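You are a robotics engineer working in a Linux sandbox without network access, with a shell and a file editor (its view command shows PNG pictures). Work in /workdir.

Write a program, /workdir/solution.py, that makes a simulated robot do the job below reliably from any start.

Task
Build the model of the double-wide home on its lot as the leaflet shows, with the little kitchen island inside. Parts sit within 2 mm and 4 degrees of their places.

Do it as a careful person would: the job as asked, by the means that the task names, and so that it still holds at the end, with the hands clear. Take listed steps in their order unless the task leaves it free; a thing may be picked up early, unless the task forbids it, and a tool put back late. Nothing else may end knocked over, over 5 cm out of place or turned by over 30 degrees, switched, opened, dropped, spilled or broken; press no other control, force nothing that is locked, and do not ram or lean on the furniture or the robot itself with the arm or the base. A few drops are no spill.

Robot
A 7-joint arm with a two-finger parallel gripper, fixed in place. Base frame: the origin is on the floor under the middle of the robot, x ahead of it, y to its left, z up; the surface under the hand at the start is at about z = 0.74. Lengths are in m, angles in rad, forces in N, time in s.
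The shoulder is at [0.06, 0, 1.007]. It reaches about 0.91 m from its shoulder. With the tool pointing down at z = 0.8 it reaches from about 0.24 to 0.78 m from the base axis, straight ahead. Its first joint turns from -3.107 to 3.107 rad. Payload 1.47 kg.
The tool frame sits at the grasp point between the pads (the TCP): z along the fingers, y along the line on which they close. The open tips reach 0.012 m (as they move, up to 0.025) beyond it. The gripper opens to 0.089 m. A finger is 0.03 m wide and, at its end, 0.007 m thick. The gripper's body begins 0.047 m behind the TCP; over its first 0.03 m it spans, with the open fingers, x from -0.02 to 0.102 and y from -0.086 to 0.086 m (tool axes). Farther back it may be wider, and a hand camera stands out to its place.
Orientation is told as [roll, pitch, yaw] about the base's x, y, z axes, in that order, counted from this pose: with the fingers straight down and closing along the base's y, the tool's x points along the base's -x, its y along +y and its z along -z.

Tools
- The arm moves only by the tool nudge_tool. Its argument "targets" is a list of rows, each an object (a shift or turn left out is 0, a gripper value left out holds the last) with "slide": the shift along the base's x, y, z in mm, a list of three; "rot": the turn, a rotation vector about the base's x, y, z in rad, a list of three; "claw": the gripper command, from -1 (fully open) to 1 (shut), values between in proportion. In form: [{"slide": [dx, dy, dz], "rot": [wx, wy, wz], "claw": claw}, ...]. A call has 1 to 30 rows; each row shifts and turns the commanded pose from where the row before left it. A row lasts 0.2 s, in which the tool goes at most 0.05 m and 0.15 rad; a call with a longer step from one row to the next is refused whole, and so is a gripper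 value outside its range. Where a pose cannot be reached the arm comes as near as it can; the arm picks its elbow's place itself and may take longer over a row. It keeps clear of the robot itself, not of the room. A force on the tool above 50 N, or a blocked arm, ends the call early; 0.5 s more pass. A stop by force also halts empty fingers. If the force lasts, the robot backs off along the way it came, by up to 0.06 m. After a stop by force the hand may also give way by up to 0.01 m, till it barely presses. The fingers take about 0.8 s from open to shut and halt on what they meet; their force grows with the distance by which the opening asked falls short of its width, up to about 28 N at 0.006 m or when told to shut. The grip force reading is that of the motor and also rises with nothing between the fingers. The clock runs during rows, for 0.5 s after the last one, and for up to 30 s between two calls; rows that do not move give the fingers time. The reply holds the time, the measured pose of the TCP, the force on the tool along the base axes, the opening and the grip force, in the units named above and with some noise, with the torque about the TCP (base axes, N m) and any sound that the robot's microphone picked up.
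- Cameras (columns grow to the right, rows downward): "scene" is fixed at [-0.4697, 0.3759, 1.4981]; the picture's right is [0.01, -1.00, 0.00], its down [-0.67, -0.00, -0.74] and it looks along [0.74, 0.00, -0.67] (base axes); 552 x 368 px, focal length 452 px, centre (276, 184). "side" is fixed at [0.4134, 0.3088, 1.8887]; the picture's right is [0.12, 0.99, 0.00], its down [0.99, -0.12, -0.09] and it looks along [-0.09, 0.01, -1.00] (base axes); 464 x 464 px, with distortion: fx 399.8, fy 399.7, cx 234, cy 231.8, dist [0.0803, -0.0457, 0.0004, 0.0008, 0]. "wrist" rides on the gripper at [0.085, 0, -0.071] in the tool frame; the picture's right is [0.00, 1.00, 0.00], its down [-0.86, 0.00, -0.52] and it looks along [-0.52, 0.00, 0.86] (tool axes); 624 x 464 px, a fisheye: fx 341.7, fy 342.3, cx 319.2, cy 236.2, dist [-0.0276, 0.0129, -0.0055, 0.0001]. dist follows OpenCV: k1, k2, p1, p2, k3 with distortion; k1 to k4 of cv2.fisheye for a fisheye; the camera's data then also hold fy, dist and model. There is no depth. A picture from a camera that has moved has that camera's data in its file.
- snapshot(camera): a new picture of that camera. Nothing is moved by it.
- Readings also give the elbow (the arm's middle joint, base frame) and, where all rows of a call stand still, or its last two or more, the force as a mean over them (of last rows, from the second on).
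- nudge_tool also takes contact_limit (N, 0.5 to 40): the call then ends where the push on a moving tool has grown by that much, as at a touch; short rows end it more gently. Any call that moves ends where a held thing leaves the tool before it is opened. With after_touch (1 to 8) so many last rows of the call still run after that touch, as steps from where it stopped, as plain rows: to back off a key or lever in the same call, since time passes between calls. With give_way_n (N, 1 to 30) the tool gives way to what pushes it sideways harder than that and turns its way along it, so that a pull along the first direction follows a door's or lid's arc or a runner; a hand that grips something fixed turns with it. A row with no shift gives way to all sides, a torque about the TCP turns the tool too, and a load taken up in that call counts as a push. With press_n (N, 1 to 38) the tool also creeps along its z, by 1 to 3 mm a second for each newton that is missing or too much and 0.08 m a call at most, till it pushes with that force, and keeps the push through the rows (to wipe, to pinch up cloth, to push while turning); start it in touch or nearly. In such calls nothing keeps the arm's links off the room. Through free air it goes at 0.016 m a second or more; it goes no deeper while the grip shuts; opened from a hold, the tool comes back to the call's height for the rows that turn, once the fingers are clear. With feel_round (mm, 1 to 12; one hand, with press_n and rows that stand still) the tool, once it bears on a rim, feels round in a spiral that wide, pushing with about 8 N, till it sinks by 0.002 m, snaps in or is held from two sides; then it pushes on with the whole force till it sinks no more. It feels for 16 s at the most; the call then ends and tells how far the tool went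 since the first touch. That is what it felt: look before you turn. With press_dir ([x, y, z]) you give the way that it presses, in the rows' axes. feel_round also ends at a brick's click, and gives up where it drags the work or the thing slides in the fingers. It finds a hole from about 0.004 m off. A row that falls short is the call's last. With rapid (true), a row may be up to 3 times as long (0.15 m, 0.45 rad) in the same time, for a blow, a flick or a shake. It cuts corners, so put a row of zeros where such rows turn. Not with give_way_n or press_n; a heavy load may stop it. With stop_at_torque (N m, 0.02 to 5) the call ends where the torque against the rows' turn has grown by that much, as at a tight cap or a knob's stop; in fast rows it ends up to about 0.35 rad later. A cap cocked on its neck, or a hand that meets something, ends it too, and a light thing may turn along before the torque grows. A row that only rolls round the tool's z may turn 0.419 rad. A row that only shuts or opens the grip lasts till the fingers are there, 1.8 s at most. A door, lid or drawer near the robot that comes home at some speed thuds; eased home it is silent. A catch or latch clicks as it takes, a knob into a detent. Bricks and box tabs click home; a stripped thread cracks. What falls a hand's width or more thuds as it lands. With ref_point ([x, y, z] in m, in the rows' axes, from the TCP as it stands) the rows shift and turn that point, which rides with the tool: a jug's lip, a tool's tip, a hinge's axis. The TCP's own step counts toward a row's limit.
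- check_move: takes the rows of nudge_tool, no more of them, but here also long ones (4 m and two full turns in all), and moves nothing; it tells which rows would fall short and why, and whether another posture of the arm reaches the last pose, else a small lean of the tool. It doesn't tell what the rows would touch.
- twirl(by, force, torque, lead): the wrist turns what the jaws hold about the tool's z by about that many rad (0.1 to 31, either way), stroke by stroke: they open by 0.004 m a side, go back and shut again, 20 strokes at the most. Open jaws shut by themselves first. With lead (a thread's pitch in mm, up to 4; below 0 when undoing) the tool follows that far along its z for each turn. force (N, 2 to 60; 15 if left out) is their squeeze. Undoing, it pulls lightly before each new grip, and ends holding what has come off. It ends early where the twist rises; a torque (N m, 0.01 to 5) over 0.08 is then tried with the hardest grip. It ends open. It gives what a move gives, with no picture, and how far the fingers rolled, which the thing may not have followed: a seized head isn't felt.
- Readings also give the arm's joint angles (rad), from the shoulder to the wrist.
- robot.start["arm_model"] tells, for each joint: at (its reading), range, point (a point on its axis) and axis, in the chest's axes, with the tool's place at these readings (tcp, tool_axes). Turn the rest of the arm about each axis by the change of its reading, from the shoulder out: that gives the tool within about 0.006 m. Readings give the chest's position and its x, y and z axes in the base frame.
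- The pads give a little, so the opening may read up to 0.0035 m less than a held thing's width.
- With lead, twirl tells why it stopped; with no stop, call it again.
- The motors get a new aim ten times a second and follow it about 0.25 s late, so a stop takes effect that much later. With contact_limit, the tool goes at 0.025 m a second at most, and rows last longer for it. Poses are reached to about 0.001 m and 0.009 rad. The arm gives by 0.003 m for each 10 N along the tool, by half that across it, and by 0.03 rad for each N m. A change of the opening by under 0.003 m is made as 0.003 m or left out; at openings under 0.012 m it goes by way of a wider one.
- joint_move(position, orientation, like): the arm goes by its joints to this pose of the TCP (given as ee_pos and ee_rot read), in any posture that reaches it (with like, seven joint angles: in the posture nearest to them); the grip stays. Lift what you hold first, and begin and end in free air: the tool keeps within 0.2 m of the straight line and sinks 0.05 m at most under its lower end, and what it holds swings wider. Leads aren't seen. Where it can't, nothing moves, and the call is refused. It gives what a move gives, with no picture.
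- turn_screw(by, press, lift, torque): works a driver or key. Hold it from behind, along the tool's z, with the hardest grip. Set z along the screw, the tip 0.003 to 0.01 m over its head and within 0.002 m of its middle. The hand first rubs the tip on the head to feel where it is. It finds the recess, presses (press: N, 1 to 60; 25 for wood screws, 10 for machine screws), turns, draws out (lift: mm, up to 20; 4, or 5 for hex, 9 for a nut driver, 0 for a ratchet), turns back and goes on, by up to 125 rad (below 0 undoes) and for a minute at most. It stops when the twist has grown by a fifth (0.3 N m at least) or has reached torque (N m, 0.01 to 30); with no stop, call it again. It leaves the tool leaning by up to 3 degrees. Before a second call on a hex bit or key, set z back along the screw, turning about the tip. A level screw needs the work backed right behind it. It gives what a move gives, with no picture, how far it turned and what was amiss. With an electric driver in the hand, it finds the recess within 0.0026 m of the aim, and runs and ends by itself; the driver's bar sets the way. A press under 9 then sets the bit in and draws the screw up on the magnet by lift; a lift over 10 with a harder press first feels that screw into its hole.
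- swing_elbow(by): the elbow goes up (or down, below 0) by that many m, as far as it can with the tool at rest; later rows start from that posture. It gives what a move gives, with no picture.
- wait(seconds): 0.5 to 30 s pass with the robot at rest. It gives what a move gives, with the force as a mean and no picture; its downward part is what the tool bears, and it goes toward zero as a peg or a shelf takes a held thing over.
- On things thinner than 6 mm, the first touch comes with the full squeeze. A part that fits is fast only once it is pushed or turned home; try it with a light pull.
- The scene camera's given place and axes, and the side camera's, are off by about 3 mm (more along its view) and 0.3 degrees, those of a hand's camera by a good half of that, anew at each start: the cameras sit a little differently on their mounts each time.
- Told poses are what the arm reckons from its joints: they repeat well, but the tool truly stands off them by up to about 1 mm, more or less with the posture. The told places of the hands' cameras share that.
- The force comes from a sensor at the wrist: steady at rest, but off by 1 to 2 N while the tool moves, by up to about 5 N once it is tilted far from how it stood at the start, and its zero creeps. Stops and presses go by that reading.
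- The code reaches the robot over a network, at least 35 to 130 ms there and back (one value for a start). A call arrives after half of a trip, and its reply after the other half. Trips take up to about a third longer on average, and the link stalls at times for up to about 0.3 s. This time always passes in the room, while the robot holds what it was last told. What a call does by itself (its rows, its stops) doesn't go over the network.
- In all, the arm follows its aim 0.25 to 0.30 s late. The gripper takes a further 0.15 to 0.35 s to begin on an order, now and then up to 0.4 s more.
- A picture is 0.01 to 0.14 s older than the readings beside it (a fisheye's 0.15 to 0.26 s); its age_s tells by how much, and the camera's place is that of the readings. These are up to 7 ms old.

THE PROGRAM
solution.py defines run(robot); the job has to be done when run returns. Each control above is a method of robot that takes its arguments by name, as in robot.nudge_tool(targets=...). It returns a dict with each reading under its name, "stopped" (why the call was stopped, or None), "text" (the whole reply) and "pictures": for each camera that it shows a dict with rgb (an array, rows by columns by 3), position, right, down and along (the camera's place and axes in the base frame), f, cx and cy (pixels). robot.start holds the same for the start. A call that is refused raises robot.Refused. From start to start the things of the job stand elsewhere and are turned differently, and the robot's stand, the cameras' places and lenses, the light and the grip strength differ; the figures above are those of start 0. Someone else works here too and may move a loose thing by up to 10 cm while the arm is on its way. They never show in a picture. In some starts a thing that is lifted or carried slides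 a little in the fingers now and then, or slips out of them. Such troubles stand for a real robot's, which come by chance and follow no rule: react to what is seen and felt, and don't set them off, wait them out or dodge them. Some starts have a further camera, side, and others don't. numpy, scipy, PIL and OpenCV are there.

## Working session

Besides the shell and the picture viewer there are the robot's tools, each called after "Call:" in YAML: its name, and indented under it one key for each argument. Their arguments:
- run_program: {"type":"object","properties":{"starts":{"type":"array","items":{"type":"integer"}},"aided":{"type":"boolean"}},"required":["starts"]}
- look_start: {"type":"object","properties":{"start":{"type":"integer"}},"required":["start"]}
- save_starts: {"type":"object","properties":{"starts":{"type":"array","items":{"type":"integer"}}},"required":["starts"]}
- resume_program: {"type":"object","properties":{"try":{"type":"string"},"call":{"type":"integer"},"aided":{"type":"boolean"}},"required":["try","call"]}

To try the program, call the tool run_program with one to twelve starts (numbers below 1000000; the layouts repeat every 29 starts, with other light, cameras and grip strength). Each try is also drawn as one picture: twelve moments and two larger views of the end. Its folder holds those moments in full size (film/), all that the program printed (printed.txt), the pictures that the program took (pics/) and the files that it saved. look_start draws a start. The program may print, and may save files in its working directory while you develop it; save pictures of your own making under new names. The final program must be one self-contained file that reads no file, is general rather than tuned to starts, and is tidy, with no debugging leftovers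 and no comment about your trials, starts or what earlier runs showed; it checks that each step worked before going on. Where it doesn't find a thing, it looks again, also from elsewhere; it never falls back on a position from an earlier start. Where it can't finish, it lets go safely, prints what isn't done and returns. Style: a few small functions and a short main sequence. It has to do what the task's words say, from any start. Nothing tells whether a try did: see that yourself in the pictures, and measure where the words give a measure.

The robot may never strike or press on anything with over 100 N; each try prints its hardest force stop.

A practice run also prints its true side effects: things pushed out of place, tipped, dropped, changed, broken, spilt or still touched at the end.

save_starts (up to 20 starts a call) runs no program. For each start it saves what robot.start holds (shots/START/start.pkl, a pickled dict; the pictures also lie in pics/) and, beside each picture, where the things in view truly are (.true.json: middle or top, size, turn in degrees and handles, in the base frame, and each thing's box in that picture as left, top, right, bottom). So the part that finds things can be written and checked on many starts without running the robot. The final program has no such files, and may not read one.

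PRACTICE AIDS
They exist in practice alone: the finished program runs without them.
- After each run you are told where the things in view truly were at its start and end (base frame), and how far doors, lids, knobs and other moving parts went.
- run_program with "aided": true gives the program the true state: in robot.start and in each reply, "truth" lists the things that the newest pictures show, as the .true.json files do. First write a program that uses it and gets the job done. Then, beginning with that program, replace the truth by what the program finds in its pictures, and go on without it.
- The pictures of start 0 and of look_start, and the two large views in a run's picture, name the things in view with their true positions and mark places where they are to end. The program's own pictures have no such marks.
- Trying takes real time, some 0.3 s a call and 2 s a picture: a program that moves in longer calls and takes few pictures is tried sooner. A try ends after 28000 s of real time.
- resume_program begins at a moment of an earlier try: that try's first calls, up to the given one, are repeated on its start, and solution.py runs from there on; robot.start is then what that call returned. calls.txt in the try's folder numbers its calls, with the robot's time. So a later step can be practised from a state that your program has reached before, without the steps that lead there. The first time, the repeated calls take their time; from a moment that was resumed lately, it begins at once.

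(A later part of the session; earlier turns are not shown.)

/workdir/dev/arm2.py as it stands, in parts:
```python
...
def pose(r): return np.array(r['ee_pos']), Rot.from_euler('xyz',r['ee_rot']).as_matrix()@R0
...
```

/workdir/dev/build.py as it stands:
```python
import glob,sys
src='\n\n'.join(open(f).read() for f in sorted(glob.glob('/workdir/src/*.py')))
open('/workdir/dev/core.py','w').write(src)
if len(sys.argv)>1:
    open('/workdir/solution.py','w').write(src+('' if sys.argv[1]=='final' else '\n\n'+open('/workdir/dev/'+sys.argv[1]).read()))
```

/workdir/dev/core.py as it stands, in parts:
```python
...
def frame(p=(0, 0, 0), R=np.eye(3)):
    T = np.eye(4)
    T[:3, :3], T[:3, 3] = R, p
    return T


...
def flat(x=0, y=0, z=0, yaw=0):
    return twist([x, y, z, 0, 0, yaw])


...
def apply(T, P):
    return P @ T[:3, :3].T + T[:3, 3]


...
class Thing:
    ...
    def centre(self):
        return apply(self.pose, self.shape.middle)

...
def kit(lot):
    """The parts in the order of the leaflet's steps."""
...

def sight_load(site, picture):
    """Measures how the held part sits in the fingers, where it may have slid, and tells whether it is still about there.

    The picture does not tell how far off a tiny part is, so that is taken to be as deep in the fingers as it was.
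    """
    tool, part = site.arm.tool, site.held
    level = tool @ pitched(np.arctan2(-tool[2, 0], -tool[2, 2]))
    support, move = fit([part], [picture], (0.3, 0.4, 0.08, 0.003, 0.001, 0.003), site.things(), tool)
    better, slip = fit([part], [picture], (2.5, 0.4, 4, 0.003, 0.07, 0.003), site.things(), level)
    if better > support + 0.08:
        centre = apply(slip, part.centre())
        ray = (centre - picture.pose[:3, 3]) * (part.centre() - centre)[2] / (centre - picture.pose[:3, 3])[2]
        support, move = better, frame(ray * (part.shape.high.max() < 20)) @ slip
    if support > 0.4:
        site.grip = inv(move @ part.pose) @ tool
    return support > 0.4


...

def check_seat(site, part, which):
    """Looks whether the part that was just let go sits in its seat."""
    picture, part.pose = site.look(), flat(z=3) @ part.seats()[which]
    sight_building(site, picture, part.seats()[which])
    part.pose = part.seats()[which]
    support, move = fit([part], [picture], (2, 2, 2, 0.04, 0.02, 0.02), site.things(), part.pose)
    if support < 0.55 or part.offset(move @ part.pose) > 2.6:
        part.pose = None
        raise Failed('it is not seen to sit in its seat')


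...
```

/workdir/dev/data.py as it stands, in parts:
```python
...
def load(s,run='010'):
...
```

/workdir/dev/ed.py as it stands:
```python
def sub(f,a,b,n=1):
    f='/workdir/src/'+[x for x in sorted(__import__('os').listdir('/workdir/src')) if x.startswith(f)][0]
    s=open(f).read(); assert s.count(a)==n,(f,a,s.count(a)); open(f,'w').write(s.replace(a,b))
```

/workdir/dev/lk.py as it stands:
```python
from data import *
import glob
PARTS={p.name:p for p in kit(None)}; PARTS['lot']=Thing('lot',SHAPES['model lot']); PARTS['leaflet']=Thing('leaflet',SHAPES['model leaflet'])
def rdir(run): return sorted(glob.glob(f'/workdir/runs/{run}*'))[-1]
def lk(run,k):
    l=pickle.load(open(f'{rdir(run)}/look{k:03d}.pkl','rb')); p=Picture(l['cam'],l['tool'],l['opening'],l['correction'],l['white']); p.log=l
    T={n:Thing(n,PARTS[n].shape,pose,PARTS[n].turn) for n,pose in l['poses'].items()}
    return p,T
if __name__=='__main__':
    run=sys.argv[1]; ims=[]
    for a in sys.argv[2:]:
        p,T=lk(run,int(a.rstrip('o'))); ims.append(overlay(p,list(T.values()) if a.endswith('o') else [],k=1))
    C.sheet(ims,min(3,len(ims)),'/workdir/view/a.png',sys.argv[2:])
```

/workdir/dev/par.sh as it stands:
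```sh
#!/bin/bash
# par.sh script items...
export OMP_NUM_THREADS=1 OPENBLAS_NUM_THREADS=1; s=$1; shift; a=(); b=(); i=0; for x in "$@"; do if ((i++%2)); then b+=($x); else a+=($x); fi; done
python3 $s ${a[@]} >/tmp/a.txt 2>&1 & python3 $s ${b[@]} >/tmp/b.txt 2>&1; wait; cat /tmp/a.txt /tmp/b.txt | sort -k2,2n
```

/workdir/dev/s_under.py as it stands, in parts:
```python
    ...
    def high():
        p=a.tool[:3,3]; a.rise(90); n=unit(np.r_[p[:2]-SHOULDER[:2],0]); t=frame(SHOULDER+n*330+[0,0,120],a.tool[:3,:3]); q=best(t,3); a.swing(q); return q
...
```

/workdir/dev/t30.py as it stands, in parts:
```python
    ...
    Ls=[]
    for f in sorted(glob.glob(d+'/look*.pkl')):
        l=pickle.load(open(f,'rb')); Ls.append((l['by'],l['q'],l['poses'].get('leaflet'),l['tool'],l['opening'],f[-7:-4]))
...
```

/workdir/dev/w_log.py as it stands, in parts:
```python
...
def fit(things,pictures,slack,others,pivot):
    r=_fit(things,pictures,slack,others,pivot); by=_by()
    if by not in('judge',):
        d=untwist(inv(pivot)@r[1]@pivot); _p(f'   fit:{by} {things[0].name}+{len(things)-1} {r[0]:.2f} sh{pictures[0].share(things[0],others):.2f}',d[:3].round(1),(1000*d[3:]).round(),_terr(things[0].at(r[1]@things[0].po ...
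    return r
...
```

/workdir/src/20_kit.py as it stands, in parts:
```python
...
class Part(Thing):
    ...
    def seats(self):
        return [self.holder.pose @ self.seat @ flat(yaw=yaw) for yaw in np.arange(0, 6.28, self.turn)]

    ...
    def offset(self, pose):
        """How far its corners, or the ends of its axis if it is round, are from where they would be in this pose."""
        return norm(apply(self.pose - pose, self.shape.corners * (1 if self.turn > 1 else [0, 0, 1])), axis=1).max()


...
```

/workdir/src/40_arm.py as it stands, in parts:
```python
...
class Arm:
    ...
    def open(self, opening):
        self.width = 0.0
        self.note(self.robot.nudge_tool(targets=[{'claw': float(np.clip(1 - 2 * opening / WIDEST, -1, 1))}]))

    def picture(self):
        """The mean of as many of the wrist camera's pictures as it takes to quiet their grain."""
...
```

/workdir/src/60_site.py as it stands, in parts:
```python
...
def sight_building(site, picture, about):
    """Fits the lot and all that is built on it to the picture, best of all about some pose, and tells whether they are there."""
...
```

```bash
cd /workdir/dev; export OMP_NUM_THREADS=1 OPENBLAS_NUM_THREADS=1; python3 build.py w_log.py; cat > t35.py <<'EOF'
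from lk import *
import types,core
np.set_printoptions(precision=2,suppress=True,linewidth=170)
for run in sys.argv[1:]:
  for f in sorted(glob.glob(rdir(run)+'/look*.pkl')):
    l=pickle.load(open(f,'rb'))
    if l['by']!='check_seat': continue
    p,T=lk(run,int(f[-7:-4]))
    lot=T['lot']; parts=kit(lot)
    for q in parts: q.pose=l['poses'].get(q.name)
    built=[lot]+[q for q in parts if q.name in l['built']]
    part=min(parts,key=lambda q:1e9 if q.pose is None else norm((q.centre()-p.tool[:3,3])[:2])+1e3*(q not in built[-1:] and q is not next((u for u in parts if u not in built),None)))
    built=[b for b in built if b is not part]
    things=[lot,T['leaflet']]+[q for q in parts if q.pose is not None]
    site=types.SimpleNamespace(lot=lot,built=lambda:built,things=lambda:things)
    which=np.argmin([part.offset(s) for s in part.seats()])
    sight_building(site,p,part.seats()[which]); out=[]
    for dz in (0,4):
        part.pose=flat(z=-dz)@part.seats()[which]
        s1,m1=fit([part],[p],(.7,.7,.3,.01,.005,.01),things,part.pose)
        s2,m2=fit([part],[p],(2,2,2,.04,.02,.02),things,part.pose)
        out.append('%.2f %.1f  %.2f %.1f'%(s1,part.offset(m1@part.pose),s2,part.offset(m2@part.pose)))
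    print('x',run[-3:],part.name.replace(' ','_'),' | '.join(out),flush=True)
EOF
./par.sh t35.py 032_start241 033_start318 033_start314 033_start298 033_start302 033_start296 031_start129 031_start135 | sort -k3,3 -s | cut -c3-
```

```text
129 back_chassis 0.87 0.3  0.87 0.4 | 0.62 2.5  0.87 3.9
135 back_chassis 0.72 0.5  0.72 0.5 | 0.48 2.7  0.72 3.8
241 back_chassis 0.86 0.4  0.85 0.5 | 0.63 3.1  0.86 4.0
296 back_chassis 0.77 0.8  0.77 0.8 | 0.56 3.1  0.77 4.0
298 back_chassis 0.79 0.7  0.79 0.7 | 0.58 2.8  0.79 4.0
302 back_chassis 0.89 0.8  0.89 0.8 | 0.60 1.5  0.89 4.0
314 back_chassis 0.80 0.4  0.80 0.4 | 0.53 2.8  0.80 4.0
318 back_chassis 0.80 0.8  0.80 0.8 | 0.54 2.4  0.64 2.7
129 canopy 0.91 0.7  0.91 0.7 | 0.66 3.4  0.92 3.5
135 canopy 0.87 0.8  0.88 0.9 | 0.53 3.2  0.88 3.5
241 canopy 0.94 0.6  0.94 0.6 | 0.52 0.5  0.94 3.6
296 canopy 0.92 1.3  0.90 1.1 | 0.29 1.3  0.91 4.3
298 canopy 0.92 1.2  0.93 1.2 | 0.61 2.6  0.93 3.6
302 canopy 0.86 0.8  0.87 0.9 | 0.41 0.5  0.86 3.5
314 canopy 0.93 1.1  0.93 1.2 | 0.63 1.7  0.93 3.8
318 canopy 0.94 0.3  0.94 0.3 | 0.53 3.8  0.94 4.1
129 chimney_roof 0.84 1.5  0.84 1.6 | 0.71 1.2  0.79 4.8
135 chimney_roof 0.73 0.5  0.73 0.7 | 0.65 2.1  0.74 4.5
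241 chimney_roof 0.83 0.6  0.82 0.6 | 0.78 2.1  0.83 4.2
296 chimney_roof 0.83 0.8  0.83 0.8 | 0.76 2.5  0.81 4.2
298 chimney_roof 0.79 0.9  0.79 0.9 | 0.64 1.7  0.79 4.7
302 chimney_roof 0.86 0.6  0.86 0.7 | 0.81 1.4  0.82 1.6
314 chimney_roof 0.84 1.8  0.84 1.9 | 0.65 2.0  0.83 5.0
318 chimney_roof 0.79 0.6  0.79 0.7 | 0.74 2.1  0.78 4.6
129 cooler_roof 0.84 0.4  0.85 0.5 | 0.80 1.8  0.85 4.0
135 cooler_roof 0.77 1.1  0.76 1.2 | 0.69 1.6  0.72 3.6
241 cooler_roof 0.85 0.5  0.86 0.5 | 0.83 1.4  0.81 3.5
296 cooler_roof 0.82 1.4  0.83 1.5 | 0.75 1.5  0.78 4.2
298 cooler_roof 0.82 0.9  0.82 0.9 | 0.79 1.6  0.80 1.6
302 cooler_roof 0.88 1.0  0.88 1.1 | 0.78 1.8  0.88 4.4
314 cooler_roof 0.89 1.3  0.89 1.4 | 0.87 2.0  0.87 2.0
318 cooler_roof 0.85 1.0  0.85 1.1 | 0.82 1.5  0.79 3.8
129 cream_section 0.87 0.7  0.87 0.7 | 0.56 1.8  0.87 4.2
135 cream_section 0.73 0.6  0.73 0.6 | 0.48 1.8  0.73 4.4
241 cream_section 0.85 1.1  0.86 1.1 | 0.50 1.3  0.85 4.4
296 cream_section 0.80 0.5  0.80 0.4 | 0.51 1.8  0.79 4.2
298 cream_section 0.87 0.5  0.87 0.5 | 0.48 1.5  0.87 4.4
302 cream_section 0.86 0.4  0.86 0.4 | 0.65 2.6  0.83 4.3
314 cream_section 0.86 0.4  0.87 0.4 | 0.59 1.3  0.86 4.2
318 cream_section 0.87 0.6  0.87 0.6 | 0.51 1.2  0.87 4.3
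129 front_chassis 0.89 0.7  0.89 0.7 | 0.65 2.9  0.89 4.0
135 front_chassis 0.68 0.8  0.68 0.8 | 0.62 2.9  0.68 3.8
241 front_chassis 0.88 0.6  0.88 0.6 | 0.64 3.1  0.88 3.9
296 front_chassis 0.73 0.9  0.73 0.9 | 0.65 2.8  0.73 4.1
298 front_chassis 0.79 0.4  0.78 0.5 | 0.48 2.5  0.78 3.9
302 front_chassis 0.91 0.7  0.91 0.7 | 0.54 1.9  0.91 4.1
314 front_chassis 0.85 0.4  0.85 0.5 | 0.64 2.8  0.84 3.8
318 front_chassis 0.85 0.6  0.84 0.6 | 0.69 3.0  0.84 4.1
129 grey_section 0.84 0.7  0.84 0.8 | 0.57 2.2  0.84 4.6
135 grey_section 0.70 0.2  0.70 0.2 | 0.42 1.5  0.70 4.1
241 grey_section 0.85 1.0  0.85 1.0 | 0.59 2.4  0.86 4.4
296 grey_section 0.76 0.6  0.76 0.7 | 0.54 2.6  0.76 4.2
298 grey_section 0.78 0.4  0.78 0.5 | 0.67 2.6  0.70 3.6
302 grey_section 0.90 1.0  0.90 1.0 | 0.60 2.5  0.90 4.5
314 grey_section 0.85 0.6  0.85 0.6 | 0.58 0.4  0.85 3.7
318 grey_section 0.82 0.7  0.82 0.7 | 0.61 1.9  0.82 4.6
129 island 0.82 0.6  0.84 0.7 | 0.78 2.1  0.84 3.7
135 island 0.60 0.4  0.60 0.5 | 0.64 3.0  0.67 3.7
241 island 0.71 0.4  0.76 1.1 | 0.50 1.2  0.74 3.0
296 island 0.68 0.5  0.70 0.5 | 0.63 2.1  0.74 3.6
298 island 0.85 0.7  0.85 0.8 | 0.73 2.3  0.86 4.0
302 island 0.00 0.0  0.00 0.0 | 0.00 0.0  0.00 0.0
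314 island 0.83 1.1  0.84 1.1 | 0.72 2.4  0.84 3.9
318 island 0.72 0.5  0.74 0.9 | 0.48 0.4  0.74 3.3
129 porch 0.74 1.1  0.87 4.0 | 0.87 1.6  0.89 1.4
135 porch 0.65 0.3  0.66 0.4 | 0.24 1.0  0.63 3.2
241 porch 0.83 0.8  0.84 0.9 | 0.66 3.2  0.83 3.7
296 porch 0.64 0.6  0.87 2.7 | 0.87 0.1  0.87 0.2
298 porch 0.84 0.6  0.85 1.0 | 0.67 2.0  0.84 3.2
302 porch 0.93 0.9  0.92 0.9 | 0.27 1.0  0.92 4.1
314 porch 0.74 0.8  0.89 4.0 | 0.89 1.7  0.89 1.5
318 porch 0.92 0.9  0.92 1.0 | 0.50 3.2  0.92 4.4
129 ridge_cap 0.86 0.7  0.86 0.7 | 0.76 0.7  0.93 4.1
135 ridge_cap 0.78 0.4  0.80 2.1 | 0.51 0.5  0.80 5.5
241 ridge_cap 0.92 0.7  0.92 1.1 | 0.68 0.3  0.92 4.7
296 ridge_cap 0.92 1.0  0.94 1.5 | 0.61 0.9  0.94 5.1
298 ridge_cap 0.90 1.0  0.90 1.3 | 0.65 0.5  0.89 4.6
302 ridge_cap 0.92 2.2  0.92 2.4 | 0.72 2.0  0.92 4.6
314 ridge_cap 0.91 1.2  0.93 2.0 | 0.69 1.2  0.93 4.5
318 ridge_cap 0.90 1.4  0.93 2.3 | 0.71 1.1  0.93 5.0
129 sign 0.85 0.3  0.84 0.6 | 0.78 2.8  0.85 3.4
135 sign 0.66 0.4  0.67 1.5 | 0.54 0.5  0.65 3.1
241 sign 0.80 1.9  0.84 2.9 | 0.57 1.6  0.85 3.6
296 sign 0.86 0.8  0.86 1.3 | 0.57 2.3  0.86 3.2
298 sign 0.70 0.4  0.68 1.2 | 0.66 1.2  0.69 2.7
302 sign 0.73 0.8  0.75 0.8 | 0.59 0.7  0.73 3.3
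314 sign 0.75 1.0  0.75 1.9 | 0.63 1.1  0.77 3.4
318 sign 0.80 1.1  0.88 2.7 | 0.65 1.4  0.88 3.3
129 stairway 0.78 0.6  0.78 0.7 | 0.69 2.1  0.77 3.3
135 stairway 0.52 0.5  0.53 1.0 | 0.32 0.6  0.51 3.2
241 stairway 0.85 0.5  0.86 1.2 | 0.53 0.5  0.86 2.8
296 stairway 0.70 0.6  0.70 0.7 | 0.45 0.6  0.69 3.2
298 stairway 0.78 0.7  0.78 0.8 | 0.40 0.8  0.78 3.4
302 stairway 0.79 0.8  0.79 0.8 | 0.71 2.0  0.78 3.4
314 stairway 0.72 0.2  0.75 0.6 | 0.48 0.6  0.76 3.6
318 stairway 0.76 0.3  0.77 0.5 | 0.73 2.4  0.79 3.3
129 tree 0.68 0.6  0.71 1.6 | 0.36 2.8  0.71 5.0
135 tree 0.57 1.8  0.58 1.7 | 0.30 0.5  0.58 4.7
241 tree 0.64 1.1  0.66 1.3 | 0.30 0.9  0.66 4.2
296 tree 0.59 0.3  0.66 1.4 | 0.32 0.3  0.66 4.6
298 tree 0.50 0.4  0.51 1.0 | 0.40 2.0  0.43 2.2
302 tree 0.63 1.3  0.68 1.7 | 0.26 1.0  0.68 5.5
314 tree 0.61 0.8  0.68 2.5 | 0.45 2.0  0.67 5.6
318 tree 0.69 1.1  0.69 1.1 | 0.32 0.9  0.69 4.3
```

```bash
cd /workdir/dev; export OMP_NUM_THREADS=1 OPENBLAS_NUM_THREADS=1; python3 - <<'EOF'
from ed import sub
sub('70','''def sight_load(site, picture):''','''def at_same_height(part, move, picture):
    """The move of a part that looks the same in the picture, but leaves it as high as it is."""
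    centre = apply(move, part.centre())
    ray = centre - picture.pose[:3, 3]
    return frame(ray * (part.centre() - centre)[2] / ray[2]) @ move


def sight_load(site, picture):''')
sub('70','''        centre = apply(slip, part.centre())
        ray = (centre - picture.pose[:3, 3]) * (part.centre() - centre)[2] / (centre - picture.pose[:3, 3])[2]
        support, move = better, frame(ray * (part.shape.high.max() < 20)) @ slip
''','''        support, move = better, at_same_height(part, slip, picture) if part.shape.high.max() < 20 else slip
''')
sub('70','''    """Looks whether the part that was just let go sits in its seat."""''','''    """Looks whether the part that was just let go sits in its seat. It cannot be any lower than that."""''')
sub('70','''    if support < 0.55 or part.offset(move @ part.pose) > 2.6:
''','''    if apply(move, part.centre())[2] < part.centre()[2]:
        move = at_same_height(part, move, picture)
    if support < 0.48 or part.offset(move @ part.pose) > 2.6:
''')
EOF
python3 build.py w_log.py
sed -i "s/out.append('%.2f %.1f  %.2f %.1f'.*/m3=at_same_height(part,m2,p) if apply(m2,part.centre())[2]<part.centre()[2] else m2; out.append('%.2f %.1f %.1f'%(s2,part.offset(m2@part.pose),part.offset(m3@part.pose)))/; /s1,m1=/d" t35.py
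./par.sh t35.py 032_start241 033_start318 033_start314 033_start298 033_start296 031_start129 | sort -k3,3 -s | cut -c3- | awk '$4>1.5 || $5>1.5'; ./par.sh p2.py 5 22 12 3 | cut -c1-200
```

```text
129 chimney_roof 0.84 1.8 1.8 | 0.79 4.6 4.6
314 chimney_roof 0.83 1.8 1.8 | 0.83 4.9 4.9
129 porch 0.84 3.6 4.1 | 0.85 1.0 1.2
296 porch 0.87 2.7 3.1 | 0.87 0.1 0.1
314 porch 0.89 4.0 4.6 | 0.89 1.4 1.6
296 ridge_cap 0.94 1.6 1.6 | 0.94 5.2 5.2
314 ridge_cap 0.93 1.9 1.9 | 0.93 4.5 4.5
241 sign 0.84 3.1 1.6 | 0.85 3.6 3.6
314 sign 0.76 2.0 1.3 | 0.77 3.3 3.3
318 sign 0.88 2.7 1.1 | 0.88 3.3 3.3
129 tree 0.70 1.6 1.6 | 0.71 5.0 5.0
314 tree 0.68 2.5 2.5 | 0.68 5.4 5.4
x 3 canopy at(259,9,4) r637  c2.1 w31 l20/20>(0.0 0.0 1.0) c0.8 w55 l0/0>seat 7s
x 3 stairway at(-265,-7,1) r660  c5.9 w24 l20/20>(0.0 0.0 1.0) c2.7 w30 l0/0>seat 4s
x 5 island at(-240,28,114) r682  c10.0 DRAG(c4.9 l29 [ -8. -29.]) c4.9 w36 l20/20>(0.0 0.0 1.0) c2.0 w36 l0/0>seat 8s
x 12 island at(-432,-80,148) r730  c4.9 w36 l20/20>seat 1s
x 12 porch at(-269,-5,30) r689  c2.2 w40 l10/10>(0.0 0.0 1.0) c2.0 w58 l10/10>seat 6s
x 12 stairway at(-352,4,-116) r742  c3.8 w30 l10/10>(0.0 0.0 1.0) c3.6 w30 l0/0>seat 5s
x 22 island at(-260,35,177) r718  c10.3 ASIDE(porch c3.2) c10.6 DRAG(c4.1 l19 [ -8. -29.]) c6.8 w13 l15/10 ROLL[-11.  -0.   2.]>(0.0 0.0 1.0) c2.5 w36 l0/0>seat 19s
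```

```bash
cd /workdir; ls; ls src dev; wc -l src/*.py solution.py
```

```text
dev
pics
runs
shots
solution.py
src
start0
view
dev:
R.pkl
X29.pkl
X30.pkl
X36.pkl
X41.pkl
X43.pkl
X50.pkl
X55.pkl
__pycache__
arm.py
arm2.py
build.py
cam.py
chk.py
core.py
core_old.py
data.py
ed.py
f1.py
f2.py
f3.py
fit2.py
fitdim.py
g1.py
g2.py
g3.py
gr.py
h1.py
h2.py
h3.py
h4.py
h5.py
h6.py
h7.py
he11.npy
kin.py
leaf.py
lk.py
mktruth.py
models.py
moved.py
ov.py
p1.py
p2.py
p3.py
p4.py
p5.py
p6.py
par.sh
q.py
rect.py
rim.py
rim2.py
rim3.py
s_fine.py
s_survey.py
s_under.py
show.py
src_v1
src_v2
t1.py
t10.py
t11.py
t12.py
t13.py
t14.py
t15.py
t16.py
t17.py
t18.py
t19.py
t2.py
t20.py
t21.py
t22.py
t23.py
t24.py
t25.py
t26.py
t27.py
t28.py
t29.py
t3.py
t30.py
t31.py
t32.py
t33.py
t34.py
t35.py
t4.py
t5.py
t6.py
t7.py
t8.py
t9.py
tr.py
truth.pkl
tv.sh
v.py
vis.py
w_avg.py
w_drag.py
w_log.py
w_tmp.py
x_feel.py
zoom.py

src:
00_head.py
10_geometry.py
20_kit.py
30_vision.py
35_find.py
40_arm.py
50_plan.py
60_site.py
70_job.py
    28 src/00_head.py
   210 src/10_geometry.py
   163 src/20_kit.py
   173 src/30_vision.py
   208 src/35_find.py
   226 src/40_arm.py
   197 src/50_plan.py
   229 src/60_site.py
   269 src/70_job.py
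  1817 solution.py
  3520 total
```

```bash
cd /workdir/dev; cat build.py; cat chk.py; cat tv.sh; cat w_log.py
```

```text
import glob,sys
src='\n\n'.join(open(f).read() for f in sorted(glob.glob('/workdir/src/*.py')))
open('/workdir/dev/core.py','w').write(src)
if len(sys.argv)>1:
    open('/workdir/solution.py','w').write(src+('' if sys.argv[1]=='final' else '\n\n'+open('/workdir/dev/'+sys.argv[1]).read()))
# chk.py run... : summary of a run's trace
import sys,glob,subprocess
for r in sys.argv[1:]:
  for d in sorted(glob.glob(f'/workdir/runs/{r}*')):
    n=d.split('/')[-1]; print('==',n)
    print(subprocess.run(f"./tv.sh {n} 'FAIL|CHAOS|REFUS|SWING|missing \\[.+\\]|PRESS 5.5 \\{{.f' | cut -c1-130",shell=True,capture_output=True,text=True).stdout,end='')
#!/bin/bash
# tv.sh run [grep pattern]
cat $(ls -d /workdir/runs/$1* | tail -1)/trace.txt | sed 's/stopped in row \([0-9]*\): the force on the tool changed.*/TOUCH\1/; s/truth-est/T/; s/  */ /g; s/\[ /[/g; s/^\[\([0-9]*\) t[0-9]* c[0-9]*\]/\1/' | grep -E "${2:-.}"
# ---- development logging wrapper
import pickle as _pk, time as _tm, sys as _sys
np.set_printoptions(precision=2,suppress=True,linewidth=170)
_NAME={'back chassis':'model chassis','front chassis':'model chassis','grey section':'grey model section','cream section':'cream model section','island':'model island','porch':'model porch','stairway':'model stairway','canopy':'porch canopy','sign':'yard sign','tree':'model tree','lot':'model lot','leaflet':'model leaflet'}
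_G=dict(n=0,t=0,site=None,truth=None,reply=None,pic=-1)
_out=open('trace.txt','w')
def _by(k=2): return _sys._getframe(k).f_code.co_name
def _p(*a): print(f"[{_G['n']} t{_G['t']:.0f} c{_tm.process_time():.0f}]",*a,file=_out,flush=True)
class _Robot:
    def __init__(s,r): s.r=r; s.start=r.start; s.Refused=r.Refused
    def __getattr__(s,k):
        f=getattr(s.r,k)
        def g(**kw):
            try: r=f(**kw)
            except s.r.Refused as e: _p('REFUSED',k,str(e)[:200]); raise
            _G['n']+=1; _G['t']=r.get('time',_G['t']); _G['reply']=r
            if r.get('truth'): _G['truth']=r['truth']
            if k=='nudge_tool':
                rows=kw['targets']; sh=np.sum([x.get('slide',[0,0,0]) for x in rows],0)
                if r['stopped'] or 'claw' in rows[0] or 'feel_round' in kw or _by(4)=='drag': _p('   nudge',sh,np.round(rows[0].get('claw',0),2),'->',1000*np.array(r['ee_pos']),'F',np.array(r['wrist_force']),'op',round(1000*r['opening'],1),(r['stopped'] or '').replace('; the commanded pose is now the measured one',''),*[l[32:] for l in r['text'].split('\n') if l.startswith('the tool went')])
            elif r.get('stopped'): _p('  ',k,r['stopped'])
            t=r.get('text','')
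            for line in t.split('\n'):
                if any(w in line.lower() for w in('sound','heard','thud','click','microphone')): _p('   ',line[:150])
            return r
        return g
def _terr(th):
    c=[t for t in _G['truth'] or [] if t['name']==_NAME.get(th.name,th.name)]
    if not c or th.pose is None: return ''
    mid=apply(th.pose,(th.shape.low+th.shape.high)/2); t=min(c,key=lambda t:norm(1000*np.array(t['centre'])-mid))
    per=np.degrees(th.turn); return f"truth-est {(1000*np.array(t['centre'])-mid).round(1)} yaw {(t['yaw']-np.degrees(heading(th.pose))+per/2)%per-per/2:.1f} tilt {t['tilt']}/{np.degrees(np.arccos(th.pose[2,2].clip(-1,1))):.0f}"
_look=Site.look
def look(self):
    p=_look(self); _G['pic']+=1; _G['site']=self
    _pk.dump(dict(cam={**_G['reply']['pictures']['wrist'],'rgb':p.image.astype(np.float16)},tool=p.tool,opening=self.arm.opening,q=self.arm.q,correction=self.correction,white=p.white,truth=_G['truth'],poses={t.name:t.pose for t in self.things()},built=[t.name for t in self.built()],held=self.arm.width and self.held.name,grip=self.grip,table=self.table,by=_by()),open(f"look{_G['pic']:03d}.pkl",'wb'))
    x=''
    if self.arm.width and _G['truth']:
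        th=self.held; c=[t for t in _G['truth'] if t['name']==_NAME.get(th.name,th.name)]
        if c:
            mid=apply(th.pose,(th.shape.low+th.shape.high)/2); t=min(c,key=lambda t:norm(1000*np.array(t['centre'])-mid)); x=f"INHAND {(apply(inv(p.tool),1000*np.array(t['centre']))-apply(inv(_G['grip0']),(th.shape.low+th.shape.high)/2)).round(1)} tilt {t['tilt']}"
    _p(f"look {_G['pic']}",_by(),x); return p
Site.look=look
_fit=fit
def fit(things,pictures,slack,others,pivot):
    r=_fit(things,pictures,slack,others,pivot); by=_by()
    if by not in('judge',):
        d=untwist(inv(pivot)@r[1]@pivot); _p(f'   fit:{by} {things[0].name}+{len(things)-1} {r[0]:.2f} sh{pictures[0].share(things[0],others):.2f}',d[:3].round(1),(1000*d[3:]).round(),_terr(things[0].at(r[1]@things[0].pose)))
    return r
_best=best_sighting
def best_sighting(site,part,*a):
    r=_best(site,part,*a); _p(f'   SIGHT {part.name} {r[0]:.2f}',_terr(part.at(r[1]))); return r
_identify=identify
def identify(things,*a,**k):
    r=_identify(things,*a,**k)
    for t in things: _p('   identify',t.name,'-' if t.pose is None else t.pose[:3,3].round(),_terr(t))
    return r
_plan=plan
def plan(part,*a,**k):
    r=_plan(part,*a,**k)
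    if _by()=='next_move': _p('PLAN',part.name,f'{r.cost:.1f}','' if r.grip is None else f'w{r.width} at {r.grip[:3,3].round(1)} lean {np.degrees(lean(part.pose@r.reach)):.0f}/{np.degrees(lean(r.goal@r.grip)):.0f} skew {np.degrees(untwist(r.reach@inv(r.grip))[3:]).round()} head {np.degrees(heading(r.grip)):.0f} to {r.goal[2,:3].round(1)} {r.goal[:3,3].round()}')
    return r
_cal=calibrate
def calibrate(*a): X=_cal(*a); v=untwist(X); _p('CALIB',v[:3],1000*v[3:]); return X
_init=Failed.__init__
def _finit(self,*a): _init(self,*a); _p('FAILED',*a)
Failed.__init__=_finit
_slide=Arm.slide
def slide(self,goal,*a,**k):
    if _by()=='insert' and 'contact_limit' in k: _G['home']=goal[2,3]+2
    _slide(self,goal,*a,**k)
_press=Arm.press
def press(self,f,**k): a=self.tool[:3,3]; _press(self,f,**k); _p(f'   PRESS {f} {k} from {a[2]-_G["home"]:.1f} to {self.tool[2,3]-_G["home"]:.1f}',(self.tool[:3,3]-a)[:2].round(1))
Arm.press=press
Arm.slide=slide
_pick=pick
def pick(site,*a):
    try: _pick(site,*a); _p('PICKED miss',untwist(inv(a[1].grip)@site.grip)[:3].round(1),'op',site.arm.width-a[1].width)
    finally: _G['grip0']=site.grip
_take=take_stock
def take_stock(site,spot):
    _p('STOCK'); _take(site,spot); _p('STOCKED',[p.name for p in site.to_do()][:1],'missing',[p.name for p in site.parts if p.pose is None])
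_run=run
def run(robot):
    _run(_Robot(robot)); _p('END')
_swing=Arm.swing
def swing(self,q):
    a=self.q
    try: _swing(self,q)
    finally:
        if norm(link_frames(q)[3][0]-link_frames(self.q)[3][0])>25: _p('   SWING off',a,q,self.q)
Arm.swing=swing
_pd=plan_drag
def plan_drag(part,things):
    r=_pd(part,things)
    if r.goal is not None: _p('DRAG',f'c{r.cost:.1f} lean {np.degrees(lean(part.pose@r.reach)):.0f}',(inv(_G['site'].table)@part.pose)[:2,3].round(1),(inv(_G['site'].table)@(r.goal-part.pose))[:2,3].round(1))
    return r
```

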